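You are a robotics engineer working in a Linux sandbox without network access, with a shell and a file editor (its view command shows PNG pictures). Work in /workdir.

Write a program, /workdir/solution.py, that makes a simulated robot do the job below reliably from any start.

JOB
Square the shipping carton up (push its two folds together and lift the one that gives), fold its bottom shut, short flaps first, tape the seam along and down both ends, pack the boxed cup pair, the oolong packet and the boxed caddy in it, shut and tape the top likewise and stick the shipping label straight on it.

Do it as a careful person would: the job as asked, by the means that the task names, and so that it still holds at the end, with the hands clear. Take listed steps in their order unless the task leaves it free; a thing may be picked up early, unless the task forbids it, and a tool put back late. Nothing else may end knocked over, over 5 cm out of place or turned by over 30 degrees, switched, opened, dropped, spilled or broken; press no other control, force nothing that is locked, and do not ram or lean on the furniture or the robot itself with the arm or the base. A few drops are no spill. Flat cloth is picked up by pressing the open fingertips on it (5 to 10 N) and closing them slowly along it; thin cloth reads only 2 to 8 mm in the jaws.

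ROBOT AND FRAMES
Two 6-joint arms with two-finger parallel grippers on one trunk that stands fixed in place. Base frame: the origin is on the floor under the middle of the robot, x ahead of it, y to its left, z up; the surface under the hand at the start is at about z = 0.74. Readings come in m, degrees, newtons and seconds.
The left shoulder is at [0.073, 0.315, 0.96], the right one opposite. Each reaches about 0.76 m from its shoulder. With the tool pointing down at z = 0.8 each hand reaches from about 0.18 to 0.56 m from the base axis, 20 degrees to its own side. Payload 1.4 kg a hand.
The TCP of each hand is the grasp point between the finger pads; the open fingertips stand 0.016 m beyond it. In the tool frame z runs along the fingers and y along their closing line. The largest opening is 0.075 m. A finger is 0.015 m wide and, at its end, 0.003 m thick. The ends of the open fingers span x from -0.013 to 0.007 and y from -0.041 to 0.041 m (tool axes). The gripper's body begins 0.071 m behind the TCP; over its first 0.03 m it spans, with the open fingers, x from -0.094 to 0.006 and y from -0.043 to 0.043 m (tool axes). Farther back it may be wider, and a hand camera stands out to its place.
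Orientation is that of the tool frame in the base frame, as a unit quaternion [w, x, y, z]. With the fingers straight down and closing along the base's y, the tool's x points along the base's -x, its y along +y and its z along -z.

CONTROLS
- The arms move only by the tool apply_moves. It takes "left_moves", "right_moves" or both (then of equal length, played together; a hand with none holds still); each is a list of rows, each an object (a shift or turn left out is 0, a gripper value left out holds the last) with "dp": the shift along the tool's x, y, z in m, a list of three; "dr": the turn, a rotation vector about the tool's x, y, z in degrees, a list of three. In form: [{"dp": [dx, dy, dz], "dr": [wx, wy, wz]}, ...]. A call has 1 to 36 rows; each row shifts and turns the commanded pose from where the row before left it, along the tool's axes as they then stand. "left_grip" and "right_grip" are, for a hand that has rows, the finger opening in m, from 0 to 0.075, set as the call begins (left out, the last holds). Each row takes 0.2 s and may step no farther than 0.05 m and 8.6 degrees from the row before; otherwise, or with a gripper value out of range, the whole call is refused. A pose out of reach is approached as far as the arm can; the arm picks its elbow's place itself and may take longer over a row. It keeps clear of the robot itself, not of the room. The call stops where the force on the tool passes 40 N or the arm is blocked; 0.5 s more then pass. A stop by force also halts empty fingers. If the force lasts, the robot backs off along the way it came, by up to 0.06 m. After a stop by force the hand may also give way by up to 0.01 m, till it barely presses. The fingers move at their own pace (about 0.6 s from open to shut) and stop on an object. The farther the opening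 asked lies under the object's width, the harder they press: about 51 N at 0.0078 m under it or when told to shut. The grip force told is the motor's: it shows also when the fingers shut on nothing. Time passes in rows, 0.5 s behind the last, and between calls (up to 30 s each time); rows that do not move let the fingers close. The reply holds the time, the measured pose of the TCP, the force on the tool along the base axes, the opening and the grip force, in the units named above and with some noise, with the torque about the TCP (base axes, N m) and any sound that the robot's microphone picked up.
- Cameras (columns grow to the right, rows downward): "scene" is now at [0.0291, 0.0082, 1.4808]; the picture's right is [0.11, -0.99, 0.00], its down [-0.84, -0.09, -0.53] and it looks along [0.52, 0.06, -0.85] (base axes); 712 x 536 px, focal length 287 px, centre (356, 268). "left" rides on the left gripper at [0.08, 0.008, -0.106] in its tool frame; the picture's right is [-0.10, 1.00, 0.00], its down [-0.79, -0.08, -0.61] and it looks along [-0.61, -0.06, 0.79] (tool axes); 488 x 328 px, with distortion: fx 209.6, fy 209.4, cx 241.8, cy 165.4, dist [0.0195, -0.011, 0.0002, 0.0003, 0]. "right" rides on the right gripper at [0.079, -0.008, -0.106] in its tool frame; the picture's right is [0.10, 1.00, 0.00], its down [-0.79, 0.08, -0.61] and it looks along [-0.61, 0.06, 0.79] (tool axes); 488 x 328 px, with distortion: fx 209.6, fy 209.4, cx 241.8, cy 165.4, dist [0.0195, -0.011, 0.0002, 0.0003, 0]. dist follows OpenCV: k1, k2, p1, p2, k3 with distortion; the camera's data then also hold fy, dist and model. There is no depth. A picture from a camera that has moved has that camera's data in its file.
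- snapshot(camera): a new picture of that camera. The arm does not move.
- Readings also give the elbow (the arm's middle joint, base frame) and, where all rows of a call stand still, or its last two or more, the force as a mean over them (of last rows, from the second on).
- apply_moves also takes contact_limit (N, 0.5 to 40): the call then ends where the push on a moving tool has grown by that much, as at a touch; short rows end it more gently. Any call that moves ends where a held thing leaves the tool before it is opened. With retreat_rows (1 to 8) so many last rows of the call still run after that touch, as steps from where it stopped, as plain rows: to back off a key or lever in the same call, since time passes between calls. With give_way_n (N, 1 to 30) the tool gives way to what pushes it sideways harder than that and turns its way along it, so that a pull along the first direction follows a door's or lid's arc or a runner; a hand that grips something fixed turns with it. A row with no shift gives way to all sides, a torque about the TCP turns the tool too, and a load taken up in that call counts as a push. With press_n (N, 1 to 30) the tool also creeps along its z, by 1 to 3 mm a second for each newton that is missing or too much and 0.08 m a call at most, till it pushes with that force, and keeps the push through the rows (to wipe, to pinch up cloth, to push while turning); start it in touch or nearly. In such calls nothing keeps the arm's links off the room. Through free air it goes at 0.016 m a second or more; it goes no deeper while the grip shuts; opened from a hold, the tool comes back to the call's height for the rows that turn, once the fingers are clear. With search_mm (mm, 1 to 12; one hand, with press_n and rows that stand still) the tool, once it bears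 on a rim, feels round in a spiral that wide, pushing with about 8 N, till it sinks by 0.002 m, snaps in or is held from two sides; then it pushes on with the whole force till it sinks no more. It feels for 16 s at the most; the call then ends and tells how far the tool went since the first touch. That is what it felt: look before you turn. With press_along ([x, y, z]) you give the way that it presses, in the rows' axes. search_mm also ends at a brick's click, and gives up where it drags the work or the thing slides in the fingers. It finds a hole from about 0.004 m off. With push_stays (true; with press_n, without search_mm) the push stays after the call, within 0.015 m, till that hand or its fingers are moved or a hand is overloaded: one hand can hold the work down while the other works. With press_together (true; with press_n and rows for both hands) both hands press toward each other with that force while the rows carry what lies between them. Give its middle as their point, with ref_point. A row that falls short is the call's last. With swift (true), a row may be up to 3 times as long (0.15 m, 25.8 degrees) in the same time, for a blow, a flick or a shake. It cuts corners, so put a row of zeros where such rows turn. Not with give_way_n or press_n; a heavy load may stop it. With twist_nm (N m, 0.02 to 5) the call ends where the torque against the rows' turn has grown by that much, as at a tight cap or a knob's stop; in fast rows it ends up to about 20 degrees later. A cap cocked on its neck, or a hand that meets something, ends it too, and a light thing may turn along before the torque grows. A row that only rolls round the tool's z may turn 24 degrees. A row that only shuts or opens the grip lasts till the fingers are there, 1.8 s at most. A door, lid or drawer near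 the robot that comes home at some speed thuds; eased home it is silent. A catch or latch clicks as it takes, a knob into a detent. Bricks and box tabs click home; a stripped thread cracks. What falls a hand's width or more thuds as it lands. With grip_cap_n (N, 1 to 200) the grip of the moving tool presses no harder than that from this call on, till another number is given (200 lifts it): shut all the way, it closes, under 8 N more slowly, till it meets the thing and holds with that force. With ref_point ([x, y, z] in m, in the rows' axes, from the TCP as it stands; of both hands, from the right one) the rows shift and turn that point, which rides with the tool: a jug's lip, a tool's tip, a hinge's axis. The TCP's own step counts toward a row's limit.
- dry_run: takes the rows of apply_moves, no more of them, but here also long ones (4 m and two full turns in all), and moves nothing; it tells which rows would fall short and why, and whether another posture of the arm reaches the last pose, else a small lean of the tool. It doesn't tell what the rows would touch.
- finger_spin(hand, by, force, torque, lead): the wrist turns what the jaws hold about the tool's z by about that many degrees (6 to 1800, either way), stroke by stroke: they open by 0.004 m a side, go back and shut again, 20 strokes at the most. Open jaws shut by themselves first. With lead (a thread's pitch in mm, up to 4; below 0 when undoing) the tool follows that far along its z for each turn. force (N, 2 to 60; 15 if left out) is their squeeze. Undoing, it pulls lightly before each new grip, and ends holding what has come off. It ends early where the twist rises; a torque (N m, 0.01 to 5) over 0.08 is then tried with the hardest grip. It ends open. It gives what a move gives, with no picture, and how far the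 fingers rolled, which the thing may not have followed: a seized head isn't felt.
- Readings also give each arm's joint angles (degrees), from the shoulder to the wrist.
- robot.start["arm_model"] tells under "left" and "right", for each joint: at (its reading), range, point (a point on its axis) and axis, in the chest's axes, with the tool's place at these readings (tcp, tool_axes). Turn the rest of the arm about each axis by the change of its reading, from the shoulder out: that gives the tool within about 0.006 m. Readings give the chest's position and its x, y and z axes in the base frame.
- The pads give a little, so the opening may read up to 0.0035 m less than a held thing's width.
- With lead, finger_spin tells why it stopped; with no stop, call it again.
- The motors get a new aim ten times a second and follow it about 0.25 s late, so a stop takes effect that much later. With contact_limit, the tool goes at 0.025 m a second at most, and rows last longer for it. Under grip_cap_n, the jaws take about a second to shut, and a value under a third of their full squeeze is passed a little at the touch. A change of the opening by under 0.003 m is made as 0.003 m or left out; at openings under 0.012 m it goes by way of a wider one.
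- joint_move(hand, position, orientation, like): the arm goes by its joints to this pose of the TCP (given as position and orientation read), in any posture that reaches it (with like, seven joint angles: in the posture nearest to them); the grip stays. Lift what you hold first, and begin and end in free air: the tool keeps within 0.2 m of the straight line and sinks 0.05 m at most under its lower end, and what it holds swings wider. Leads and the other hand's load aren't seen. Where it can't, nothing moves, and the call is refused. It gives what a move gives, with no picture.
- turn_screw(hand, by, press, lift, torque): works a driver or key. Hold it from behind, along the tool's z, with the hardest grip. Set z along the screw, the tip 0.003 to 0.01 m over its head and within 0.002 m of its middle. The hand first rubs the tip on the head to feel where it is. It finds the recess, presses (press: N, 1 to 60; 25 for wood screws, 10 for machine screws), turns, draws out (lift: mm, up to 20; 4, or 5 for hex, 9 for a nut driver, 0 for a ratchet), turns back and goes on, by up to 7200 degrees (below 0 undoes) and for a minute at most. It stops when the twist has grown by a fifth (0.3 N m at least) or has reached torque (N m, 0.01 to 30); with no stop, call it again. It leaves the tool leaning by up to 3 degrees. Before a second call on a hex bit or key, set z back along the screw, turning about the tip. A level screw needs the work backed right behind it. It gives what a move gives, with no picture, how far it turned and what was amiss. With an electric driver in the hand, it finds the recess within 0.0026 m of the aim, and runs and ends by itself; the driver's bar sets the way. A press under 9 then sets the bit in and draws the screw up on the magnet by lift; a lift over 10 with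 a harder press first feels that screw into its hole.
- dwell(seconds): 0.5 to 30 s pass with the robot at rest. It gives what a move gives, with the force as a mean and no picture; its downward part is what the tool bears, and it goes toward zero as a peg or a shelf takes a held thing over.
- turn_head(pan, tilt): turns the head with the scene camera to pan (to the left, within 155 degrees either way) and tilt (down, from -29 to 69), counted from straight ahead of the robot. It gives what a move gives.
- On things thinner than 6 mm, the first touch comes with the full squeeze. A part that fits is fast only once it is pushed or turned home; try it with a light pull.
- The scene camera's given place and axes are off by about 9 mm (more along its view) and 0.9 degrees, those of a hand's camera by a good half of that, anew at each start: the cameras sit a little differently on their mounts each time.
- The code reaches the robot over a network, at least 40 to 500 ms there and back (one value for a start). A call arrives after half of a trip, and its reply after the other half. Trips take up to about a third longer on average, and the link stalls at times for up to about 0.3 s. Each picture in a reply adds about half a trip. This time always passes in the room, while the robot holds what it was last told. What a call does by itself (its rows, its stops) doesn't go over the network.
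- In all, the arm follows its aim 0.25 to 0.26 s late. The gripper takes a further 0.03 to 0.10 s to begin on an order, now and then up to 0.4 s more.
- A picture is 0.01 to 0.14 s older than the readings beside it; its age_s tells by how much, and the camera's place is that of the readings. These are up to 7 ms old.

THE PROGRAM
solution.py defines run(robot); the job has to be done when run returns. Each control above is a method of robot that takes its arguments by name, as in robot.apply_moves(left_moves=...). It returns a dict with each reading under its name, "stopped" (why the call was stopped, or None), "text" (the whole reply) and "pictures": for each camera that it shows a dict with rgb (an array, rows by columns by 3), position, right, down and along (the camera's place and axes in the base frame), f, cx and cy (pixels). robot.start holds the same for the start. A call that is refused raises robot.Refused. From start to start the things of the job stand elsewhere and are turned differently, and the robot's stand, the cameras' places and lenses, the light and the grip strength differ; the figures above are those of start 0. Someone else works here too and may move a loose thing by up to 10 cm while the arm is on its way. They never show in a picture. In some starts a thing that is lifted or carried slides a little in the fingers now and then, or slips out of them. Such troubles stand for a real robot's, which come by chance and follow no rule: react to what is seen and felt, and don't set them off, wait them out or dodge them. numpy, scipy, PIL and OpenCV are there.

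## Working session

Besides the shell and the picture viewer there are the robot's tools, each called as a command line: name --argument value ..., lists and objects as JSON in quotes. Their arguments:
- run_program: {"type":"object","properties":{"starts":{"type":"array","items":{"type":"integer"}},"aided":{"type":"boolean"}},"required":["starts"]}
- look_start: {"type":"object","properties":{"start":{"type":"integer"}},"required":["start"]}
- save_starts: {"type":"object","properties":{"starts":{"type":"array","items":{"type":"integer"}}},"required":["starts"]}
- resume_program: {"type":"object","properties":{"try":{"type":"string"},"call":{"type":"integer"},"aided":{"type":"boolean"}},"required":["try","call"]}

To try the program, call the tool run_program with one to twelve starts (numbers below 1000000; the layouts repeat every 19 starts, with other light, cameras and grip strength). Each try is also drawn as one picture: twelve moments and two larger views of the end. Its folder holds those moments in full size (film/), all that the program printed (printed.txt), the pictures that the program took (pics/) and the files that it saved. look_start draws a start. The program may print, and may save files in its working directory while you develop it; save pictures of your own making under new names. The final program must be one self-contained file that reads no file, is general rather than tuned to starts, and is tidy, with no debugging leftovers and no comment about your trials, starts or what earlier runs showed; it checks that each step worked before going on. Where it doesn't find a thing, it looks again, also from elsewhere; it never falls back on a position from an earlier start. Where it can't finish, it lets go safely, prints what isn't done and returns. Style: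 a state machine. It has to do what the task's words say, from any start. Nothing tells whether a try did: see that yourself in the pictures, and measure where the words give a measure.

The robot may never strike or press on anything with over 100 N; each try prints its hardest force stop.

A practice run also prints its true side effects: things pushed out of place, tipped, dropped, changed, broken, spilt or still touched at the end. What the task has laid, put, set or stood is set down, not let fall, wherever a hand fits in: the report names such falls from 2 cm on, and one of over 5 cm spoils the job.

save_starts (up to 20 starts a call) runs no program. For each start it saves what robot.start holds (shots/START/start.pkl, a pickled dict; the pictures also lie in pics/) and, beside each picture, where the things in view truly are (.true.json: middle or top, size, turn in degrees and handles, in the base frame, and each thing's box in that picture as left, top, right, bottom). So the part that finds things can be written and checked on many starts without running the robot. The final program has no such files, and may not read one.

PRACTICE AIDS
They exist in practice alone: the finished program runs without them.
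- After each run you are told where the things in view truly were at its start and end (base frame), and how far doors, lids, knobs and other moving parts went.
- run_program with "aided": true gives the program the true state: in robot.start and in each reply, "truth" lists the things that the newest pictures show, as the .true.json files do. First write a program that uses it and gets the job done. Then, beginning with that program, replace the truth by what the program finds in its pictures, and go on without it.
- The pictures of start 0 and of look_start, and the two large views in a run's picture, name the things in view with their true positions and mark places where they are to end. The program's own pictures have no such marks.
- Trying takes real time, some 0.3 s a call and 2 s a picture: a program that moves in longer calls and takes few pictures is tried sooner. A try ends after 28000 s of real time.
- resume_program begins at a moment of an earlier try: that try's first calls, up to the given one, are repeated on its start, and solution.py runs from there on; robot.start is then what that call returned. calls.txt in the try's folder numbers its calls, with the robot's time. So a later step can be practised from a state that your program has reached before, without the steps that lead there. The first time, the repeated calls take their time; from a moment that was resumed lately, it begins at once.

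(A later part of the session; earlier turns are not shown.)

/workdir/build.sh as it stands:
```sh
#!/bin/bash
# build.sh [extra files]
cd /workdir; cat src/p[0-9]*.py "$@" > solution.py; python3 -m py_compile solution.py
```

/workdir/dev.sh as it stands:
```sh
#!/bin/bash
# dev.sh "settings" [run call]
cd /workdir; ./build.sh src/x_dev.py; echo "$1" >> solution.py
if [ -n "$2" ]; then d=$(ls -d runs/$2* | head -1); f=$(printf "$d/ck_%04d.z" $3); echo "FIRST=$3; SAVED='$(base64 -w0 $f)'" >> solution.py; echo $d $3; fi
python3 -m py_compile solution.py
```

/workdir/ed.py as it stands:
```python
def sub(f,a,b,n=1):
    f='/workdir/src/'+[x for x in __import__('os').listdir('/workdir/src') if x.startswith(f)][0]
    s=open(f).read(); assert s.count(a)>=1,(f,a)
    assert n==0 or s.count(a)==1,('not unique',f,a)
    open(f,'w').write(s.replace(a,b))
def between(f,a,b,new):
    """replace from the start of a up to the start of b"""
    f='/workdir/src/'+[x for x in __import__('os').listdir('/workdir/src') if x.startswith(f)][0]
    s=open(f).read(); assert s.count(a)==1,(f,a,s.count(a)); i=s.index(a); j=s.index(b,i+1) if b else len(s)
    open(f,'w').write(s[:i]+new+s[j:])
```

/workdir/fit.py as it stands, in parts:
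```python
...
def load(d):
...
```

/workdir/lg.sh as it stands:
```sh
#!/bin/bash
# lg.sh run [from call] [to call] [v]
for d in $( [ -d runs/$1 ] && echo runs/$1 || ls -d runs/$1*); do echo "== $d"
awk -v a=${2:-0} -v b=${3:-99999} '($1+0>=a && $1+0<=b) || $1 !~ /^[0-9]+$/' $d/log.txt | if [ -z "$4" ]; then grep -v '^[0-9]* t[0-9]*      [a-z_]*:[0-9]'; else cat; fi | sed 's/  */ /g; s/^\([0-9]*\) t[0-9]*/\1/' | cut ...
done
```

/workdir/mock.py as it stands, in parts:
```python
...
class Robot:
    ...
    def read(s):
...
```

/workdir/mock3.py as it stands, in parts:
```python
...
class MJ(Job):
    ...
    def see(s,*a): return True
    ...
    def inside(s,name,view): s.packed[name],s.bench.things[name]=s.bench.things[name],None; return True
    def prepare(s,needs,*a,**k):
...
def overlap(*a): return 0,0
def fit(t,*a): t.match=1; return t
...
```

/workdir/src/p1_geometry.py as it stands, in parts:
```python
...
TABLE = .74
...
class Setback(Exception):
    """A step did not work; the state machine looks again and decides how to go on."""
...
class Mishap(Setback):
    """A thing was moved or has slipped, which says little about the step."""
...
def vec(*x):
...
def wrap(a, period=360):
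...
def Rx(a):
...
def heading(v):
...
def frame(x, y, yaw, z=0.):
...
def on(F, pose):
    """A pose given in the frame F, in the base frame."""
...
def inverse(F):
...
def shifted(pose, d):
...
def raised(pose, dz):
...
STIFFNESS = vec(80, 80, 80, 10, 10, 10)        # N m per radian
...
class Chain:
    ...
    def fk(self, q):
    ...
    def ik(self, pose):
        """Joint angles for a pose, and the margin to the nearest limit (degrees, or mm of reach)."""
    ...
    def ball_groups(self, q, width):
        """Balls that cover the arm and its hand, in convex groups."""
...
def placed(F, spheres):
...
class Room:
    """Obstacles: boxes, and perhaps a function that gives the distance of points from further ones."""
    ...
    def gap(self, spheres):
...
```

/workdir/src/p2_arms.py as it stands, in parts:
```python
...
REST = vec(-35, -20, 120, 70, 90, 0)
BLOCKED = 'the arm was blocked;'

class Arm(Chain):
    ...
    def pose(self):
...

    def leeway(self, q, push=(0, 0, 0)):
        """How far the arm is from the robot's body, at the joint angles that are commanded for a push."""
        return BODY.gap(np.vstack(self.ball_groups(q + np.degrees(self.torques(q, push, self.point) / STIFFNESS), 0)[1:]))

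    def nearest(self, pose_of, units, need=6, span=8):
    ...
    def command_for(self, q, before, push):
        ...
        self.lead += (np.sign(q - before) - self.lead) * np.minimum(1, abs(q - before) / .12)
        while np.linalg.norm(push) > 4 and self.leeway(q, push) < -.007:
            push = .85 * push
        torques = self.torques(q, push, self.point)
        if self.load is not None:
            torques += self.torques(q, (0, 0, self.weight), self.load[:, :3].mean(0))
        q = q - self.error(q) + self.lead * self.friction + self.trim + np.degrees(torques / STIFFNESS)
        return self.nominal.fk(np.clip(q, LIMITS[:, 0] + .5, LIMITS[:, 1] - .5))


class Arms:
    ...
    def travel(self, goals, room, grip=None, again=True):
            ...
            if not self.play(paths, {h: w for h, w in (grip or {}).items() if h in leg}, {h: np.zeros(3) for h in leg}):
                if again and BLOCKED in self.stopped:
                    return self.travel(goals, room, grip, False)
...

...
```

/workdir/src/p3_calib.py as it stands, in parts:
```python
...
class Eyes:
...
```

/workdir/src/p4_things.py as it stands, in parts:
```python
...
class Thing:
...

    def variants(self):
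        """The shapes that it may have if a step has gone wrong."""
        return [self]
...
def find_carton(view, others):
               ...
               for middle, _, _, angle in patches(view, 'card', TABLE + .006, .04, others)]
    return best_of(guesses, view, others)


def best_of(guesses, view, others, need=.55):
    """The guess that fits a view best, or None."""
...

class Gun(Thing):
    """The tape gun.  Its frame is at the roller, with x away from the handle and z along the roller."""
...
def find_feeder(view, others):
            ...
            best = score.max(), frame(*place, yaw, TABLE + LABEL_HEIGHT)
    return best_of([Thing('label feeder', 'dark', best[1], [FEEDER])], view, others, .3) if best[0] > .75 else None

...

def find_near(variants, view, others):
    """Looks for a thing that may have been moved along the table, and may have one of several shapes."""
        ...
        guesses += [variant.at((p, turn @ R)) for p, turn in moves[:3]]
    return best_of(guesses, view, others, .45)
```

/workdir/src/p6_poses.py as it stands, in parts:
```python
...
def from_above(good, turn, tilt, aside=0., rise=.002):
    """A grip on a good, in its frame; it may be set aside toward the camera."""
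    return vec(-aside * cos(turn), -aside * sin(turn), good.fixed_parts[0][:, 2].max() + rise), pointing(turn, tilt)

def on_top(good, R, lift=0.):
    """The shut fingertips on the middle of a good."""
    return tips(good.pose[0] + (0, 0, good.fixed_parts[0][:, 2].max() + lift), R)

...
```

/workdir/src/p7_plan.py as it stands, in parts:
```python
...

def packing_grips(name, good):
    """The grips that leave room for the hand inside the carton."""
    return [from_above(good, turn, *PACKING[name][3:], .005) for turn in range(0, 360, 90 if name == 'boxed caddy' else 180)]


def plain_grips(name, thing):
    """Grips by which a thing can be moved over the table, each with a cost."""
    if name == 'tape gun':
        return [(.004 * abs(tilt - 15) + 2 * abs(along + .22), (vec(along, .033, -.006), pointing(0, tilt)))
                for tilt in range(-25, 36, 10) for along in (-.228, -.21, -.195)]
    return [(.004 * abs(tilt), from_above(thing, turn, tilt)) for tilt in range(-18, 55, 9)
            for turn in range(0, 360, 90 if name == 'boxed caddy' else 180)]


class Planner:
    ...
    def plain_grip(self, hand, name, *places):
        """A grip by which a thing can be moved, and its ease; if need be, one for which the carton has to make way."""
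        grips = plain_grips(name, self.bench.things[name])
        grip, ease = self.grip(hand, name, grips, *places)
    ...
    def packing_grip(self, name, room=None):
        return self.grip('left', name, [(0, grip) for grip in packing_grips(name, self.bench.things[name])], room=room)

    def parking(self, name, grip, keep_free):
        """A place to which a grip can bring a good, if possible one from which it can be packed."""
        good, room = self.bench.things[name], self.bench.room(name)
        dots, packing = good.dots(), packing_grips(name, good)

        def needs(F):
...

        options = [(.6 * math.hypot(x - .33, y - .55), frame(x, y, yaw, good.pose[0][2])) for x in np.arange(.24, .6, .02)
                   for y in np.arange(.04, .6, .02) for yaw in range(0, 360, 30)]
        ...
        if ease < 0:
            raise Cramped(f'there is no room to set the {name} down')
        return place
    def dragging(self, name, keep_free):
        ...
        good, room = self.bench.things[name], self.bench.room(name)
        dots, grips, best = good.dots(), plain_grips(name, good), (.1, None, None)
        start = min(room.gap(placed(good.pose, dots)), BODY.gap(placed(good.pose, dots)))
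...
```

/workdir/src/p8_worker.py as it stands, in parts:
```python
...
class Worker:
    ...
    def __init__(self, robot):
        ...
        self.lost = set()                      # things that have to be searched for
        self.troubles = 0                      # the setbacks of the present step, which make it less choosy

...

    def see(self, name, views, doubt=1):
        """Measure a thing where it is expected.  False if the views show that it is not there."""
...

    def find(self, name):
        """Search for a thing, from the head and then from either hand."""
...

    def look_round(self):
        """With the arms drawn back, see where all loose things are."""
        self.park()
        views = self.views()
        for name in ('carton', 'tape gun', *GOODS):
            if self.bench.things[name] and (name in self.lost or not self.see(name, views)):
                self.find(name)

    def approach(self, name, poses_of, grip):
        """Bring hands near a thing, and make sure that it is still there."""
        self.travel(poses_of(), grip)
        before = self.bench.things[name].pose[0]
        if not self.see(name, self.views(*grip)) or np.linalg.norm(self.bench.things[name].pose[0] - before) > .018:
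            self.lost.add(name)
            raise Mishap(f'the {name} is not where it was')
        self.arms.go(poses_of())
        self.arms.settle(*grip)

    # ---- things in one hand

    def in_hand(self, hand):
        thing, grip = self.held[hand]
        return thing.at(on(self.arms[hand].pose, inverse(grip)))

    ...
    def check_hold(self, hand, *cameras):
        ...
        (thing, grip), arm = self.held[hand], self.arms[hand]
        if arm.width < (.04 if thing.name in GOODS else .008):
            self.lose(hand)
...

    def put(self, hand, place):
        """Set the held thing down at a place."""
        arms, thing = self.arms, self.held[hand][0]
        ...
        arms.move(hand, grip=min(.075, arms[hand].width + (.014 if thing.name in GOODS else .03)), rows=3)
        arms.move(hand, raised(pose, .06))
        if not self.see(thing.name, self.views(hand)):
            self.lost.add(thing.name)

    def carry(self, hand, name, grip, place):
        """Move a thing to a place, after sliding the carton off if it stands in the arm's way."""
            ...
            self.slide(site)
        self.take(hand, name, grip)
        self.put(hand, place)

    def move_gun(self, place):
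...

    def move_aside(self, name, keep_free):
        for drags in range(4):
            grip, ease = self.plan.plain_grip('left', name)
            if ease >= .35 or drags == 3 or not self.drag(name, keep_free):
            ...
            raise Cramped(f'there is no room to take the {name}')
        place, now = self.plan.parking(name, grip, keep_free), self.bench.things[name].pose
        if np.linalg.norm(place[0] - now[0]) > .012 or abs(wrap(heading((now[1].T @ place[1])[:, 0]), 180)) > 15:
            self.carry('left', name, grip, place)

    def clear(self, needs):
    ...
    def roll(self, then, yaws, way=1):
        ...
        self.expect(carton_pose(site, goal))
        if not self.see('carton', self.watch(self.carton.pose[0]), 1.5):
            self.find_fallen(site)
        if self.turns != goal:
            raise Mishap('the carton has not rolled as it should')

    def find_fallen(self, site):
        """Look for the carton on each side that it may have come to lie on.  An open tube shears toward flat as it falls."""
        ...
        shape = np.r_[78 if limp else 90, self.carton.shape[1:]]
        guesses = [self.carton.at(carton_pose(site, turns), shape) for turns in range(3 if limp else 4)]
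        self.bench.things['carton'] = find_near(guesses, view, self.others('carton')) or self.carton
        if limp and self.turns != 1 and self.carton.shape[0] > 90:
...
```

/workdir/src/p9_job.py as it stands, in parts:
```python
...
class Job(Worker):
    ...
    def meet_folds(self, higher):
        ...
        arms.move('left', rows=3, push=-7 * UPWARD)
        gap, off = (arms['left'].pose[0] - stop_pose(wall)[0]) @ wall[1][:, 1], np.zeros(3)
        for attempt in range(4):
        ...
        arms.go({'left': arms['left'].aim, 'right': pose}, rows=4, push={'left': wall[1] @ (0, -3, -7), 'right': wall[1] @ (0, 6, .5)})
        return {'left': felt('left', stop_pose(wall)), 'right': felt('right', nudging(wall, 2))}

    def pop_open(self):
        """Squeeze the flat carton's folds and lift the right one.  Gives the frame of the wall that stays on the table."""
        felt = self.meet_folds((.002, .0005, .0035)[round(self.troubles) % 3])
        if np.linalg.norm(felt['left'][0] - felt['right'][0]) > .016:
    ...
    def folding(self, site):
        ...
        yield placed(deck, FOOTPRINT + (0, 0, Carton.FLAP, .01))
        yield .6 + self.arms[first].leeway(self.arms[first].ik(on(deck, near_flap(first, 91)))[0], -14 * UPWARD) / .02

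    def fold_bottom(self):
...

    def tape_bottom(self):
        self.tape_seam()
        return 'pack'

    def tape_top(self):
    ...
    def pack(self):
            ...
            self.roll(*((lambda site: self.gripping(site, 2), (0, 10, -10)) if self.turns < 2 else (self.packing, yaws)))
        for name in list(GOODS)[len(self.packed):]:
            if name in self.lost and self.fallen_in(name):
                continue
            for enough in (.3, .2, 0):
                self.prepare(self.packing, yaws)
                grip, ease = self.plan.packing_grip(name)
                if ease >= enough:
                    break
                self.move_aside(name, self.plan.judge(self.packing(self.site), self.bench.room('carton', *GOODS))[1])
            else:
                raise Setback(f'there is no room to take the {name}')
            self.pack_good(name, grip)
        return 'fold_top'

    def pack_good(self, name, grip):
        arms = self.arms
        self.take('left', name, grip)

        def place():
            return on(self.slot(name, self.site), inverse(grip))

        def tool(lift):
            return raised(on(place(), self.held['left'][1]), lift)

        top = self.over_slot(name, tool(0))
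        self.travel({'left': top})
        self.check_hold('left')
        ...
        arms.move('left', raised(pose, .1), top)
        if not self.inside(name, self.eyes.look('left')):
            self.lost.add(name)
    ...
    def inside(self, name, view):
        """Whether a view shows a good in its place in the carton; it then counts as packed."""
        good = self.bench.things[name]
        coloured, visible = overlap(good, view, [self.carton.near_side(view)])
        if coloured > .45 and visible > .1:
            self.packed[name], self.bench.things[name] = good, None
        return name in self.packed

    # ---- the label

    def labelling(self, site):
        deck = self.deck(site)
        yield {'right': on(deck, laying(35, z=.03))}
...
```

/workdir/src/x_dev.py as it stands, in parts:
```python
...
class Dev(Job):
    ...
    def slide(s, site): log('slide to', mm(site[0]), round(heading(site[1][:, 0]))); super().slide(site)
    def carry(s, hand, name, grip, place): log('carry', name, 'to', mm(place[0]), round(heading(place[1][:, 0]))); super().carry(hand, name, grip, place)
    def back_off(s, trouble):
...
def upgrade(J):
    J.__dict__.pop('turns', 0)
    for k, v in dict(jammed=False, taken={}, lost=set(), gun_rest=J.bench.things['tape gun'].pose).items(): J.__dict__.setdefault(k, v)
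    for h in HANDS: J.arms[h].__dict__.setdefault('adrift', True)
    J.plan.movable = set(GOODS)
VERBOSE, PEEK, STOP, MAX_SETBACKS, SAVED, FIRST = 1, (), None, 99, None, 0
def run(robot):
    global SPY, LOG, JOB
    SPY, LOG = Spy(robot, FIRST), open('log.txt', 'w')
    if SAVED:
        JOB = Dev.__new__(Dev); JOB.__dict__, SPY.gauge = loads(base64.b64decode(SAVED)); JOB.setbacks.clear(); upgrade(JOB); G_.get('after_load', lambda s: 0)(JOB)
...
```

```bash
cd /workdir && cat > tmp/e.py <<'E'
from ed import *
# ---- blocked stops
sub('p2', "BLOCKED = 'the arm was blocked;'", "BLOCKED = 'the arm was blocked'")
sub('p2', "if again and BLOCKED in self.stopped:", "if again and BLOCKED + ';' in self.stopped:")
sub('p2', '''    def leeway(self, q, push=(0, 0, 0)):
        """How far the arm is from the robot's body, at the joint angles that are commanded for a push."""
        return BODY.gap(np.vstack(self.ball_groups(q + np.degrees(self.torques(q, push, self.point) / STIFFNESS), 0)[1:]))
''', '''    def strained(self, q, push):
        """The joint angles that are commanded for a push."""
        return q + np.degrees(self.torques(q, push, self.point) / STIFFNESS)

    def leeway(self, q):
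        """How far the arm is from the robot's body."""
        return BODY.gap(np.vstack(self.ball_groups(q, 0)[1:]))

    def allows(self, q, push):
        """Whether the robot takes the command for a push: it must be clear of the body, and not too far from the tool."""
        command = self.strained(q, push)
        return (np.linalg.norm(self.fk(command)[0] - self.fk(q)[0]) < .046 + .004 * np.linalg.norm(push)
                and self.leeway(command) > -.007)
''')
sub('p2', '''        while np.linalg.norm(push) > 4 and self.leeway(q, push) < -.007:
            push = .85 * push
        torques = self.torques(q, push, self.point)
        if self.load is not None:
            torques += self.torques(q, (0, 0, self.weight), self.load[:, :3].mean(0))
        q = q - self.error(q) + self.lead * self.friction + self.trim + np.degrees(torques / STIFFNESS)
''', '''        while np.linalg.norm(push) > 4 and not self.allows(q, push):
            push = .92 * push
        bearing = 0 if self.load is None else self.torques(q, (0, 0, self.weight), self.load[:, :3].mean(0))
        q = self.strained(q, push) - self.error(q) + self.lead * self.friction + self.trim + np.degrees(bearing / STIFFNESS)
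''')
sub('p9', '''        yield .6 + self.arms[first].leeway(self.arms[first].ik(on(deck, near_flap(first, 91)))[0], -14 * UPWARD) / .02
''', '''        arm = self.arms[first]
        yield .6 + arm.leeway(arm.strained(arm.ik(on(deck, near_flap(first, 91)))[0], -14 * UPWARD)) / .02
''')
# ---- meeting the folds
between('p9', "        gap, off = (arms['left'].pose[0] - stop_pose(wall)[0])", "        return {'left': felt(", '''        gap, off = (arms['left'].pose[0] - stop_pose(wall)[0]) @ wall[1][:, 1], 0
        goal = nudging(wall, 2, -gap - .001, higher)
        arms.move('right', nudging(wall, 2, .004, higher), step=.0025)
        error = arms['right'].pose[0][2] - goal[0][2]
        for _ in range(5):
            off += error
            arms.move('right', raised(nudging(wall, 2, .013, higher), -off), push=np.zeros(3), rows=2)
            arms.move('right', raised(goal, -off), step=.0025)
            arms.stay(rows=4, push={'left': wall[1] @ (0, -3, -7), 'right': wall[1] @ (0, 6, .5)})
            error = arms['right'].pose[0][2] - goal[0][2]
            if abs(error) < .0015:
                break
''')
sub('p9', "(.002, .0005, .0035)[round", "(.0035, .005, .002)[round")
# ---- goods
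between('p4', "def best_of(", "class Gun(Thing)", '''def best_of(guesses, views, others, need=.55):
    """The guess that fits some views best, or None."""
    found = [fit(guess, views, guess.on_table(20, 15), others) for guess in guesses]
    scores = [thing.match * (thing.seen > 12) * min(1, overlap(thing, views[-1], others)[0] / .6) for thing in found]
    return found[np.argmax(scores)] if max(scores, default=0) > need else None


GOODS = {'boxed cup pair': ('blue', (.104, .054, .038)), 'oolong packet': ('green', (.088, .05, .034)),
         'boxed caddy': ('yellow', (.054, .054, .04))}
POSTURES = [0, 1, 2], [0, 2, 1], [1, 2, 0]     # the edges along x, y and z of a good that lies flat, on its side, on its end


class Good(Thing):
    def __init__(self, name, foot, yaw, posture=POSTURES[0]):
        self.posture, self.half = posture, vec(*GOODS[name][1])[posture] / 2
        super().__init__(name, GOODS[name][0], frame(*foot[:2], yaw, foot[2] + self.half[2]), [cuboid(-self.half, self.half)])

    @property
    def toppled(self):
        return self.posture[2] != 2

    @property
    def turns(self):
        """The headings of the hand, against its own, at which it fits between the fingers."""
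        return range(0, 360, 90 if self.half[0] < .03 else 180)

    def variants(self):
        foot = self.pose[0] - (0, 0, self.half[2])
        return [Good(self.name, foot, self.yaw + turn, posture) for posture in POSTURES for turn in (0, 90)]


def find_good(name, view, others, floor=TABLE):
    """Looks for a good, which is taken to lie flat unless the view shows otherwise."""
    tint, (length, width, height) = GOODS[name]
    places = [((*middle[:2], floor), angle) for middle, extent, _, angle
              in patches(view, tint, floor + height / 2, .3 * length * width, others) if extent < 2 * length + .02]
    for postures, need in ((POSTURES[:1], .8), (POSTURES[1:], .85), (POSTURES[:1], .55)):
        guesses = [Good(name, foot, angle + turn, posture) for foot, angle in places for posture in postures
                   for turn in (0, -30, 30, 90)]
        if found := best_of(guesses, [view], others, need):
            return found
    return None


''')
sub('p4', "    return best_of(guesses, view, others)", "    return best_of(guesses, [view], others)", 0)
sub('p4', "[FEEDER])], view, others, .3)", "[FEEDER])], [view], others, .3)")
sub('p4', "best_of(guesses, view, others, .45)", "best_of(guesses, [view], others, .45)")
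sub('p6', "good.fixed_parts[0][:, 2].max() + rise", "good.half[2] + rise")
sub('p6', "good.fixed_parts[0][:, 2].max() + lift", "good.half[2] + lift")
sub('p7', '''def packing_grips(name, good):
    """The grips that leave room for the hand inside the carton."""
    return [from_above(good, turn, *PACKING[name][3:], .005) for turn in range(0, 360, 90 if name == 'boxed caddy' else 180)]


def plain_grips(name, thing):
    """Grips by which a thing can be moved over the table, each with a cost."""
    if name == 'tape gun':''', '''def packing_grips(good):
    """The grips that leave room for the hand inside the carton."""
    return [from_above(good, turn, *PACKING[good.name][3:], .005) for turn in good.turns]


def plain_grips(thing):
    """Grips by which a thing can be moved over the table, each with a cost."""
    if thing.name == 'tape gun':''')
sub('p7', '''    return [(.004 * abs(tilt), from_above(thing, turn, tilt)) for tilt in range(-18, 55, 9)
            for turn in range(0, 360, 90 if name == 'boxed caddy' else 180)]
''', '''    return [(.004 * abs(tilt), from_above(thing, turn, tilt)) for tilt in range(-18, 55, 9) for turn in thing.turns]
''')
sub('p7', "plain_grips(name, self.bench.things[name])", "plain_grips(self.bench.things[name])")
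sub('p7', "packing_grips(name, self.bench.things[name])", "packing_grips(self.bench.things[name])")
sub('p7', "plain_grips(name, good)", "plain_grips(good)")
sub('p7', '''    def parking(self, name, grip, keep_free):
        """A place to which a grip can bring a good, if possible one from which it can be packed."""
        good, room = self.bench.things[name], self.bench.room(name)
        dots, packing = good.dots(), packing_grips(name, good)
''', '''    def inner_grip(self, name, contents):
        """A grip on a good that lies in the carton beside other contents, and its ease."""
        good = self.bench.things[name]
        grips = [(.002 * abs(tilt) + .008 * abs(skew) + 4 * abs(aside), from_above(good, turn + skew, tilt, aside, .005))
                 for turn in good.turns for skew in range(-16, 17, 8) for tilt in range(-25, 16, 5)
                 for aside in vec(-.4, 0, .4) * good.half[:2].max()]
        return self.grip('left', name, grips, room=self.bench.room(name) + [b for other in contents for b in other.boxes()])

    def parking(self, good, grip, keep_free):
        """A place to which a grip can bring a good, if possible one from which it can be packed."""
        room, dots, packing = self.bench.room(good.name), good.dots(), packing_grips(good)
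''')
sub('p7', "frame(x, y, yaw, good.pose[0][2])) for x in np.arange(.24, .6, .02)", "frame(x, y, yaw, TABLE + good.half[2])) for x in np.arange(.24, .6, .02)")
sub('p7', "no room to set the {name} down", "no room to set the {good.name} down")
# ---- worker
sub('p8', '''        self.troubles = 0 ''', '''        self.missed = np.zeros(3)              # where a thing was last looked for in vain
        self.troubles = 0 ''')
between('p8', "    def see(self", "    def find(self", '''    def see(self, name, views, doubt=1, need=.45):
        """Measure a thing where it is expected.  False if the views show that it is not there."""
        thing, others = self.bench.things[name], self.others(name)
        fits = []
        for reach in (.018 * doubt, .007):
            fits.append(fit(thing, views, doubt * thing.on_table(10, 5), others, reach))
            if fits[0].match > .85:
                break
        found = max(fits, key=lambda each: each.match)
        if name in GOODS and len(views) > 1 and found.match < .8:
            if other := best_of([each for each in thing.variants() if each.posture != thing.posture], views, others, .88):
                self.bench.things[name] = other
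                raise Mishap(f'the {name} lies on another side')
        if found.seen >= 20 and found.match >= need:
            self.bench.things[name] = found
        return found.seen < 20 or found.match >= need

''')
between('p8', "    def look_round(self", "        self.arms.go(poses_of())", '''    def look_round(self):
        """With the arms drawn back, see where all loose things are."""
        self.park()
        views, turns = self.views(), self.turns
        for name in ('carton', 'tape gun', *GOODS):
            if self.bench.things[name] and (name in self.lost or not self.see(name, views)):
                self.find(name)
        if self.carton.match < .7 and turns < 3 and not self.carton.flat:
            self.find_fallen(self.site)
            if self.turns != turns:
                raise Mishap('the carton has fallen over')

    def approach(self, name, poses_of, grip):
        """Bring hands near a thing, and make sure that it is still there, unless a search has just confirmed that."""
        self.travel(poses_of(), grip)
        thing = self.bench.things[name]
        if not self.see(name, self.views(*grip)) or np.linalg.norm(self.bench.things[name].pose[0] - thing.pose[0]) > .018:
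            confirmed = name != 'carton' and np.linalg.norm(self.missed - thing.pose[0]) < .008
            self.bench.things[name], self.missed = thing, thing.pose[0]
            if not confirmed:
                self.lost.add(name)
                raise Mishap(f'the {name} is not where it was')
''')
sub('p8', "if arm.width < (.04 if thing.name in GOODS else .008):", "if arm.width < (2 * thing.half[1] - .012 if thing.name in GOODS else .008):")
sub('p8', '''    def put(self, hand, place):
        """Set the held thing down at a place."""''', '''    def put(self, hand, place, outcome=None):
        """Set the held thing down at a place, from which it may be meant to sink to some outcome."""''')
sub('p8', '''        arms.move(hand, raised(pose, .06))
        if not self.see(thing.name, self.views(hand)):
''', '''        arms.move(hand, shifted(pose, .06 * place[1][:, 2]))
        if outcome:
            self.bench.things[thing.name] = outcome
        if not self.see(thing.name, self.views(hand)):
''')
sub('p8', '''    def carry(self, hand, name, grip, place):''', '''    def carry(self, hand, name, grip, place, outcome=None):''')
sub('p8', '''        self.take(hand, name, grip)
        self.put(hand, place)
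''', '''        self.take(hand, name, grip)
        self.put(hand, place, outcome)
''')
sub('p8', '''        place, now = self.plan.parking(name, grip, keep_free), self.bench.things[name].pose
        if np.linalg.norm(place[0] - now[0]) > .012 or abs(wrap(heading((now[1].T @ place[1])[:, 0]), 180)) > 15:
            self.carry('left', name, grip, place)
''', '''        good = self.bench.things[name]
        if good.toppled and good.half[1] == good.half.min() and abs(grip[1][1, 1]) > .9:
            flat, tipped = good.tipping()
            place = self.plan.parking(flat, on(tipped, grip), keep_free)
            self.carry('left', name, grip, on(place, tipped), flat.at(place))
            return
        place = self.plan.parking(good, grip, keep_free)
        if np.linalg.norm(place[0] - good.pose[0]) > .012 or abs(wrap(heading(place[1][:, 0]) - good.yaw, 180)) > 15:
            self.carry('left', name, grip, place)
''')
sub('p8', "if good.toppled and good.half[1] == good.half.min() and abs(grip[1][1, 1]) > .9:", "if good.toppled:")
sub('p8', '''    def move_aside(self, name, keep_free):
''', '''    def move_aside(self, name, keep_free):
        """Bring a good to a free place, and lay it flat if it has toppled."""
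''')
sub('p4', "return range(0, 360, 90 if self.half[0] < .03 else 180)", "return range(0, 360, 90 if self.half[0] == self.half[1] else 180)")
sub('p4', '''    def variants(self):
        foot =''', '''    def tipping(self):
        """The toppled good laid flat, and in that one's frame its own pose when it is tipped beyond its balance."""
        flat, (_, thin, high) = Good(self.name, np.zeros(3), 0), self.half
        edge = on(frame(0, 0, 90 * self.posture[0]), (vec(0, -high, -thin), Rx(-50)))
        return flat, shifted(edge, edge[1] @ (0, -thin, high))

    def variants(self):
        foot =''')
sub('p8', "if not self.see('carton', self.watch(self.carton.pose[0]), 1.5):", "if not self.see('carton', self.watch(self.carton.pose[0]), 1.5, .7):")
sub('p8', "guesses = [self.carton.at(carton_pose(site, turns), shape) for turns in range(3 if limp else 4)]", "guesses = [self.carton] + [self.carton.at(carton_pose(site, turns), shape) for turns in range(3 if limp else 4)]")
# ---- packing
between('p9', "        for name in list(GOODS)[len(self.packed):]:", "    def pack_good(", '''        for name in list(GOODS)[len(self.packed):]:
            if name in self.lost and self.fallen_in(name) and not self.fetch(name):
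                continue
            for enough in (.3, .3, .2, 0):
                self.prepare(self.packing, yaws)
                grip, ease = self.plan.packing_grip(name)
                if ease >= enough and not self.bench.things[name].toppled:
                    break
                self.move_aside(name, self.packing_space())
            else:
                raise Setback(f'there is no room to take the {name}')
            self.pack_good(name, grip)
        return 'fold_top'

    def packing_space(self):
        return self.plan.judge(self.packing(self.site), self.bench.room('carton', *GOODS))[1]

    def contents(self):
        return [good.at(on(self.site, good.pose)) for good in self.packed.values()]

    def count_in(self, name):
        """Note a good as packed, with its place in the carton."""
        good = self.bench.things[name]
        self.packed[name], self.bench.things[name] = good.at(on(inverse(self.site), good.pose)), None

''')
between('p9', "        if not self.inside(name, self.eyes.look('left')):", "    # ---- the label", '''        view = self.eyes.look('left')
        coloured, visible = overlap(self.bench.things[name], view, [self.carton.near_side(view)])
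        if coloured < .45 or visible < .1:
            self.lost.add(name)
            raise Mishap(f'the {name} is not in its place')
        self.count_in(name)

    def fallen_in(self, name):
        """Whether a lost good is seen inside the carton."""
        self.park()
        self.see('carton', self.views())
        self.travel({'left': self.over_slot(name, self.slot(name, self.site))}, {'left': .075})
        view, best = self.eyes.look('left'), None
        for level in [TABLE + 2 * Carton.BOARD] + [below.pose[0][2] + below.half[2] for below in self.contents()]:
            good = find_good(name, view, [self.carton.near_side(view)], level)
            if good is None or (abs(on(inverse(self.site), good.pose)[0][:2]) > (Carton.V, Carton.U)).any():
                continue
            core = placed(good.pose, good.dots() * (.8, .8, .6, 0))
            if all(Room(other.boxes()).gap(core) > 0 for other in self.contents()) and (not best or good.match > best.match):
                best = self.bench.things[name] = good
        return best is not None

    def fetch(self, name):
        """Lift a fallen good out of the carton, to pack it anew.  False if the hand does not fit in and the good may stay."""
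        good = self.bench.things[name]
        grip, ease = self.plan.inner_grip(name, self.contents())
        if ease > -.3:
            place = self.plan.parking(good, grip, self.packing_space())
            self.take('left', name, grip)
            self.lost.discard(name)
            self.put('left', place)
            return True
        if good.pose[0][2] + good.half[2] > self.deck()[0][2] - Carton.BOARD:
            raise Setback(f'the {name} has fallen into the carton and stands out of it')
        print(f'the {name} has fallen into the carton where the hand does not fit in')
        self.lost.discard(name)
        self.count_in(name)
        return False

''')
sub('p9', '''    def tape_bottom(self):
''', '''    def tape_bottom(self):
        if self.turns != 1:
            return 'fold_bottom'
''')
sub('x_dev', "def carry(s, hand, name, grip, place): log('carry', name, 'to', mm(place[0]), round(heading(place[1][:, 0]))); super().carry(hand, name, grip, place)",
 "def carry(s, hand, name, grip, place, *a): log('carry', name, 'to', mm(place[0]), round(heading(place[1][:, 0]))); super().carry(hand, name, grip, place, *a)")
sub('x_dev', "dict(jammed=False,", "dict(missed=np.zeros(3), jammed=False,")
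sub('x_dev', "    J.plan.movable = set(GOODS)\n", '''    J.plan.movable = set(GOODS)
    for D in (J.bench.things, J.packed):
        for n, t in D.items():
            if n in GOODS and t and not isinstance(t, Good):
                D[n] = Good(n, np.zeros(3), 0).at(t.pose if D is not J.packed else on(inverse(J.site), t.pose)); D[n].match = 1
''')
E
PYTHONPATH=. python3 tmp/e.py && ./build.sh && grep -n "fixed_parts\|packing_grips(\|\.inside(" src/*.py | grep -v "^src/x_" ; grep -n "def job" -A32 mock3.py | cut -c1-200
```

```text
src/p4_things.py:46:        self.name, self.tint, self.pose, self.fixed_parts, self.shape = name, tint, pose, parts, vec(*shape)
src/p4_things.py:49:        return self.fixed_parts
src/p7_plan.py:15:def packing_grips(good):
src/p7_plan.py:119:        return self.grip('left', name, [(0, grip) for grip in packing_grips(self.bench.things[name])], room=room)
src/p7_plan.py:131:        room, dots, packing = self.bench.room(good.name), good.dots(), packing_grips(good)
93:def job(r):
94-    r,_,seed=r.partition('+')
95-    J=MJ.__new__(MJ); J.__dict__=load_ck(r); J.arms.robot=J.eyes.robot=Mock(J); J.log=[]; J.hits={}; J.frames=[]; J.TRIES=.95; J.setbacks.clear()
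96-    J.taken={}; J.troubles=0; J.plan.movable=set(GOODS); J.lost=set(); J.victim=None; J.jammed=bool(os.environ.get("JAM")); J.__dict__.pop("turns",0)
97-    if seed: J.rng=np.random.default_rng([int(seed),int(r)]); J.victim=list(GOODS)[int(seed)%3]
98-    for h in HANDS: J.arms[h].adrift=False
99-    if '@' not in r: fresh(J,r)
100-    return J
101-def remap(J,r):
102-    d=rundir(MAPS.get(r,r)); f=sorted(glob.glob(d+'/pics/*scene.png'))[1]; pic=json.load(open(f[:-3]+'json')); pic['rgb']=cv2.imread(f)[:,:,::-1].copy()
103-    class R:
104-        def snapshot(s,camera): return {'pictures':{'scene':pic}}
105-    old=J.eyes.robot; J.eyes.robot=R(); v=_look(J.eyes); J.eyes.robot=old; a=J.bench.find_table(v); J.bench.find_clutter(v); bk=frame(*J.bench.things['label feeder'].pose[0][:2],a,TABLE); J.bench.
106-def fresh(J,r): remap(J,r); J.gun_rest=None
107-def main():
108-    import contextlib
109-    for r in sys.argv[1:]:
110-        t=time.time(); J=job(r); m=J.arms.robot
111-        try:
112-            with contextlib.redirect_stdout(io.StringIO()): J.run()
113-        except Exception: traceback.print_exc()
114-        print(r,' '.join(J.log),'| %d calls %ds'%(m.calls,time.time()-t),' '.join('%s:%d'%('/'.join(k),v) for k,v in J.hits.items()))
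115-#MAIN
116-main()
```

```bash
cd /workdir && sed -n 1,92p mock3.py | cut -c1-260; cat m.sh
```

```text
exec(open('/workdir/load.py').read())
__name__='__main__'
import json, traceback, io, zlib, time
G_=globals()
class Up(pickle.Unpickler):
    def persistent_load(s,n): return G_.get(n)
MAPS=dict(l.split() for l in open('/workdir/maps.txt'))
def rundir(r): return sorted(glob.glob('/workdir/runs/'+r))[0]
def load_ck(r):
    r,_,n=MAPS.get(r,r).partition('@'); f=rundir(r)+'/ck_%04d.z'%int(n) if n else sorted(glob.glob(rundir(r)+'/ck_*'))[0]
    return Up(io.BytesIO(zlib.decompress(open(f,'rb').read()))).load()[0]
class Mock:
    class Refused(Exception): pass
    def __init__(s,J):
        s.job=J; s.r={'text':'','stopped':None,'time':0}; s.calls=s.pics=0
        for h in HANDS: s.r[h+'_joint angles']=list(np.insert(J.arms[h].read,2,0)); s.r[h+'_width']=J.arms[h].width
    def joint_move(s,**k): return dict(s.r)
    def apply_moves(s,**k):
        s.calls+=1; n=set(); J=s.job
        for h in HANDS:
            rows=k.get(h+'_moves')
            if h+'_grip' in k: assert rows and 0<=k[h+'_grip']<=.075; s.r[h+'_width']=k[h+'_grip'] if k[h+'_grip'] or 'grip_cap_n' not in k else .05 if h=='left' else .022
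            if not rows: continue
            n.add(len(rows)); assert 0<len(rows)<=36; a=J.arms[h]
            for r in rows: assert np.linalg.norm(r['dp'])<=.05 and np.linalg.norm(r['dr'])<=8.6
            q=a.ik(a.aim)[0]; s.r[h+'_joint angles']=list(np.insert(q-a.error(q),2,0))
        assert len(n)==1; s.r['time']+=.2*n.pop()+.8
        return dict(s.r)
    def dwell(s,seconds): s.r['time']+=seconds; s.calls+=1; return dict(s.r)
V=int(os.environ.get('V',0))
def explain(J,needs,room=None,width=.03):
    room=room or J.bench.room('carton',*GOODS); out=[]; work=None
    for k,nd in enumerate(needs):
        if isinstance(nd,Thing): work=Room(nd.boxes()); continue
        if isinstance(nd,tuple): nn=list(nd[0]); out.append((J.plan.judge(nn,nd[1])[0],'%d(%s)'%(k,explain(J,nn,nd[1])))); continue
        if isinstance(nd,dict):
            Bs={}
            for h,p in nd.items():
                q,m=J.arms[h].ik(p); B=Bs[h]=np.vstack(J.arms[h].ball_groups(q,width)); G=[room.gap(b[None]) for b in B]; i=np.argmin(G); GB=[BODY.gap(b[None]) for b in B[5:]]
                out+=[(m/6,'%d%s joint%d'%(k,h[0],np.argmin(np.minimum(q-J.arms[h].limits[:,0],J.arms[h].limits[:,1]-q))+1)),(G[i]/.02,'%d%s ball%d@%s'%(k,h[0],i,np.round(B[i,:3]*100).astype(int))),(min(GB)/.012,'%d%s body%d'%(k,h[0],5+np.argmin(GB)))]
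                if work: out.append((work.gap(B[:11])/.01,'%d%s work'%(k,h[0])))
            if len(Bs)==2: out.append((min(ball_gap(Bs['left'][:11],Bs['right']),ball_gap(Bs['left'],Bs['right'][:11]))/.015,'%d arms'%k))
            work=None
        elif isinstance(nd,np.ndarray): out+=[(room.gap(nd)/.015,'%d balls'%k),(BODY.gap(nd)/.015,'%d ballsbody'%k)]
        else: out.append((nd,'%d num'%k))
    return ', '.join('%s %.1f'%(b,a) for a,b in sorted(out)[:3])
class MJ(Job):
    def views(s,*h): s.arms.robot.pics+=1+len(h); return []
    def see(s,*a): return True
    def check_hold(s,*a): s.views(*a)
    def give_up(s): pass
    def back_off(s,t):
        if str(t)=='moved': s.setbacks.clear(); return
        s.log.append('FAIL '+str(sys.exc_info()[1])+' '+'/'.join(f.name for f in traceback.extract_tb(sys.exc_info()[2])[1:]))
    def check_tape(s): s.watch(s.deck()[0],35,100); s.carton.taped+=1
    def inside(s,name,view): s.packed[name],s.bench.things[name]=s.bench.things[name],None; return True
    def prepare(s,needs,*a,**k):
        super().prepare(needs,*a,**k); e=s.plan.judge(needs(s.site),s.bench.room('carton',*GOODS))[0]
        s.log.append('%s(%d,%d,%d)%.1f'%(needs.__name__[:2],*np.round(s.site[0][:2]*100),round(s.carton.yaw),e))
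        if e<V/10: s.log.append('{'+explain(s,needs(s.site))+'}')
        if 0: s.frames.append((s.log[-1],copy.copy(s.bench),dict(s.bench.things)))
    def drag(s,name,k): s.log.append('[drag %s]'%name[-3:]); r=super().drag(name,k); s.log.append('' if r else 'NODRAG'); return r
    def fallen_in(s,name): return False
    def aim_label(s): s.travel({'right': on(s.deck(), laying(35, z=.03))}); return s.deck()
    def fold_top(s): return 'done' if s.victim is not None else super().fold_top()
    def approach(s,name,*a):
        if name==s.victim:
            s.victim=''; g=s.bench.things[name]; room=s.bench.room(name)
            for _ in range(200):
                d=Rz(s.rng.uniform(0,360))@(s.rng.uniform(.05,.1),0,0); F=shifted(g.pose,d); B=placed(F,g.dots())
                if room.gap(B)>.006 and s.plan.footing(B)>0 and BODY.gap(B)>0: s.bench.things[name]=g.at(F); s.log.append('<<%s to %d,%d>>'%(name[-3:],*np.round(F[0][:2]*100))); break
            s.travel(a[0]()) if 0 else 0; raise Mishap('moved')
        super().approach(name,*a)
    def slide(s,site): s.log.append('>'); super().slide(site)
    def carry(s,hand,name,grip,place): s.log.append('[%s%s]'%(name[-3:],'' if name in GOODS else ' %d,%d,%d'%(*np.round(place[0][:2]*100),round(heading(place[1][:,0]))))); super().carry(hand,name,grip,place)
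_look=Eyes.look; Eyes.look=lambda s,*a:None
def overlap(*a): return 0,0
def fit(t,*a): t.match=1; return t
_play=Arms.play
def play(s,paths,*a,**k):
    J=s.robot.job
    name=[f.name for f in traceback.extract_stack() if f.name not in('go','move','play','stay','settle','<module>','run','travel','park','<lambda>')][-1]
    if J.victim is not None: return _play(s,paths,*a,**k)
    room=J.bench.room('carton'); cr=Room(J.carton.boxes())
    for i in range(0,len(next(iter(paths.values()))),2):
        Q={h:s[h].ik(paths[h][i] if h in paths else s[h].aim) for h in HANDS}; B={h:s[h].balls(Q[h][0]) for h in HANDS}
        for h in paths:
            for what,g in(('room',room.gap(B[h] if name not in('take','put','pack_good','drag') else B[h][:18])),('body',BODY.gap(B[h][5:])),('arm',ball_gap(B[h],B[OTHER[h]])),('joint',Q[h][1]/1000),('carton',1 if name=='roll' else cr.gap(B[h] if name in('take
                key=(J.state[:6],name[:8],h[0],what)
                if g<-.001: J.hits[key]=min(J.hits.get(key,0),round(g*1000))
    return _play(s,paths,*a,**k)
Arms.play=play
#!/bin/bash
cd /workdir; echo "$@" | tr ' ' '\n' | xargs -P2 -I{} sh -c 'OMP_NUM_THREADS=1 python3 mock3.py {} > tmp/m{}.txt 2>&1'; for k in "$@"; do cat tmp/m$k.txt | cut -c1-1000; done
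```

```bash
cd /workdir && cat > tmp/e.py <<'E'
from ed import *
sub('p8', '''        if self.carton.match < .7 and turns < 3 and not self.carton.flat:
            self.find_fallen(self.site)
''', '''        if self.carton.match < .7 and turns < 3 and not self.carton.flat:
            self.find_fallen(self.site, .75)
''')
sub('p8', "self.find_fallen(site)\n", "self.find_fallen(site, .45)\n")
sub('p8', "def find_fallen(self, site):", "def find_fallen(self, site, need):")
sub('p8', "find_near(guesses, view, self.others('carton')) or self.carton", "find_near(guesses, view, self.others('carton'), need) or self.carton")
sub('p4', "def find_near(variants, view, others):", "def find_near(variants, view, others, need=.45):")
sub('p4', "best_of(guesses, [view], others, .45)", "best_of(guesses, [view], others, need)")
s=open('mock3.py').read()
s=s.replace("    def inside(s,name,view): s.packed[name],s.bench.things[name]=s.bench.things[name],None; return True\n","")
s=s.replace("def overlap(*a): return 0,0","def overlap(t,*a): return (1,1) if t.name in GOODS else (0,0)\nCarton.near_side=lambda *a:None")
s=s.replace("def carry(s,hand,name,grip,place): s.log","def carry(s,hand,name,grip,place,*a): s.log").replace("super().carry(hand,name,grip,place)","super().carry(hand,name,grip,place,*a)")
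s=s.replace("    if seed: J.rng","    J.missed=np.zeros(3); J.carton.match=1\n    for D in (J.bench.things, J.packed):\n        for n, t in D.items():\n            if n in GOODS and t and not isinstance(t, Good): D[n] = Good(n, np.zeros(3), 0).at(t.pose if D is not J.packed else on(inverse(J.site), t.pose))\n    if seed: J.rng")
open('mock3.py','w').write(s)
E
PYTHONPATH=. python3 tmp/e.py; ./lg.sh 085_start70 186 215 | cut -c1-180 | head -20
./dev.sh "MAX_SETBACKS=3; STOP='s.state==\"fold_top\"'
def after_load(J):
    n='boxed caddy'; J.bench.things[n]=J.contents()[-1]; del J.packed[n]; J.lost.add(n); J.state='pack'" 085_start66 549
```

```text
== runs/085_start70
186 hold put:1828/carry m0.96 n76 w49 [-3 -0 2] [0 0 0] oolong packet at [257 324 791] 120 | err [-0 -1 -1] yaw 0 tilt 0
193 MISS put:1836/carry m0.17 n100 moved [0 0 0] oolong packet at [260 320 757] 120 | err [25 10 -8] yaw -10 tilt 90
193 READY squaring [345 22 0] 0 ease 0.5
197 see approach:1765/meet_folds m1.00 n433 moved [-0 -1 0] carton at [345 20 746] 0 [2 0 0 0 0 0 0 0 0] | err [0 -1 -0] yaw 0.1 true [2 0 0 0 0 0 -0 0 0] tilt 0
runs/085_start66 549
```

resume_program --try "085_start66" --call 549 --aided true

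```text
start 66: the program ran to its end; ended at 1166 s after 53 calls; force stops 0; side effects: none; picture: runs/087_start66/film.png
truly, at the start (base frame, m): shipping carton middle [0.416, -0.018, 0.742], turned -82.0 degrees; boxed cup pair middle [0.382, 0.282, 0.759], turned 160.0 degrees; shipping carton inside top [0.374, -0.023, 0.813], turned -82.0 degrees; oolong packet middle [0.361, 0.173, 0.757], turned 26.0 degrees; boxed caddy middle [0.504, 0.284, 0.76], turned -13.0 degrees; shipping label middle [0.631, -0.425, 0.815], turned -91.0 degrees; shipping carton back bottom flap middle [0.352, -0.168, 0.751], turned to 0.0 degrees (shut 90.0, open 0.0); shipping carton front bottom flap middle [0.333, -0.029, 0.742], turned to 0.0 degrees (shut 90.0, open 0.0); shipping carton left bottom flap middle [0.333, 0.001, 0.748], turned to 0.0 degrees (shut 90.0, open 0.0); shipping carton back wall middle [0.435, -0.156, 0.751], turned to 178.0 degrees (shut 90.0, open 0.0); shipping carton left wall middle [0.412, 0.012, 0.748], turned to 2.0 degrees (shut 90.0, open 0.0); shipping carton back top flap middle [0.518, -0.145, 0.751], turned to 0.0 degrees (shut 90.0, open 0.0); shipping carton front top flap middle [0.499, -0.006, 0.742], turned to 0.0 degrees (shut 90.0, open 0.0); shipping carton left top flap middle [0.491, 0.023, 0.748], turned to 0.0 degrees (shut 90.0, open 0.0); red tape gun middle [0.427, -0.36, 0.769], turned 3.0 degrees; carton leaflet middle [0.664, -0.05, 0.886], turned -93.0 degrees
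truly, at the end (base frame, m): shipping carton middle [0.478, 0.019, 0.79], turned -110.0 degrees; boxed cup pair middle [0.425, 0.084, 0.766], turned 72.0 degrees; shipping carton inside top [0.411, 0.044, 0.748], turned -110.0 degrees; oolong packet middle [0.423, 0.081, 0.802], turned -110.0 degrees; boxed caddy middle [0.39, -0.013, 0.767], turned 161.0 degrees; shipping label middle [0.631, -0.425, 0.815], turned -91.0 degrees; red tape gun middle [0.351, -0.39, 0.769], turned -64.0 degrees; millstone lid middle [0.345, 0.41, 0.752], turned 90.0 degrees; infuser basket middle [0.335, 0.5, 0.758], turned 90.0 degrees; crank handle middle [0.335, 0.579, 0.77], turned 90.0 degrees; tasting cup middle [0.24, -0.6, 0.754], turned 90.0 degrees; tasting cup middle [0.32, -0.6, 0.754], turned 90.0 degrees; millstone bowl middle [0.475, 0.424, 0.771], turned -30.0 degrees; parts holder middle [0.335, 0.625, 0.757], turned -90.0 degrees; tasting cup middle [0.4, -0.6, 0.754], turned 90.0 degrees; tasting cup middle [0.24, -0.68, 0.754], turned 90.0 degrees
truly, parts that move: shipping carton back bottom flap turns from 90 (shut) to 0 (open) degrees: 0 at the start, -1.3 to 90.3 on the way, 90 at the end; shipping carton front bottom flap turns from 90 (shut) to 0 (open) degrees: 0 at the start, 0 to 90.4 on the way, 90 at the end; shipping carton left bottom flap turns from 90 (shut) to 0 (open) degrees: 0 at the start, 0 to 105.8 on the way, 89.7 at the end; shipping carton back wall turns from 90 (shut) to 0 (open) degrees: 178 at the start, 45 to 178 on the way, 90.3 at the end; shipping carton left wall turns from 90 (shut) to 0 (open) degrees: 2 at the start, 2 to 135 on the way, 89.7 at the end; shipping carton back top flap turns from 90 (shut) to 0 (open) degrees: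 0 at the start, -0.2 to 11 on the way, -0.2 at the end; shipping carton front top flap turns from 90 (shut) to 0 (open) degrees: 0 at the start, -4 to 4.2 on the way, 0.7 at the end; shipping carton left top flap turns from 90 (shut) to 0 (open) degrees: 0 at the start, 0 to 1.3 on the way, 0.7 at the end
folding the top:
```

```bash
cd /workdir && ./lg.sh 087 | cut -c1-190; ./dev.sh "MAX_SETBACKS=3; STOP='s.state==\"fold_bottom\"'" 085_start57 137
```

```text
== runs/087_start66
551 see fallen_in:2646/pack m0.98 n128 moved [0 0 0] carton at [391 40 790] -20 [89 90 90 87 87 1 3 2 1] | err [-2 -0 0] true [? ? ? ? ? 1 ? ? ?] tilt 90
556 see approach:1823/take m0.00 n0 moved [0 0 0] boxed caddy at [371 -23 767] 162 | err [1 1 0] yaw 2 tilt 180
564 hold take:1877/fetch m0.00 n75 w54 [0 0 0] [0 0 0] boxed caddy at [370 -21 796] 162 | err [2 3 1] yaw 1 tilt 179
568 hold put:1889/fetch m0.98 n60 w54 [-6 -2 -5] [0 3 0] boxed caddy at [420 345 785] 0 | err [0 -1 2] yaw -1 tilt 177
575 see put:1899/fetch m1.00 n78 moved [-3 -3 0] boxed caddy at [417 337 760] 1 | err [1 -1 0] yaw -1 tilt 180
576 CHECK pack 3 prepare:2051/pack
578 see look_round:1812/prepare m0.98 n143 moved [-0 -0 0] carton at [391 40 790] -20 [89 90 90 87 87 0 4 1 1] | err [-2 -1 0] true [? ? ? ? ? 1 ? ? ?] tilt 90
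578 READY packing [391 40 0] -20 ease 0.8
581 see approach:1823/take m0.97 n76 moved [1 -3 0] boxed caddy at [417 336 760] 1 | err [1 -2 0] yaw -0 tilt 180
589 hold take:1877/pack_good m0.81 n59 w54 [-1 -4 -4] [0 8 -0] boxed caddy at [413 335 784] 0 | err [-2 -4 -3] yaw -1 tilt 179
593 hold pack_good:2627/pack m0.93 n73 w54 [-4 -3 8] [1 -8 -0] boxed caddy at [363 -20 954] 160 | err [-0 -1 7] yaw -1 tilt 173
595 see pack_good:2628/pack m0.92 n230 moved [0 0 0] carton at [391 40 790] -20 [90 90 90 87 87 1 5 2 -1] | err [-2 -1 0] yaw 0.2 true [90 ? 90 90 90 1 -0 -0 1] tilt 90
601 overlap boxed caddy 0.87 1.00
602 CHECK fold_top 3 prepare:2051/fold_flaps
602 END
runs/085_start57 137
```

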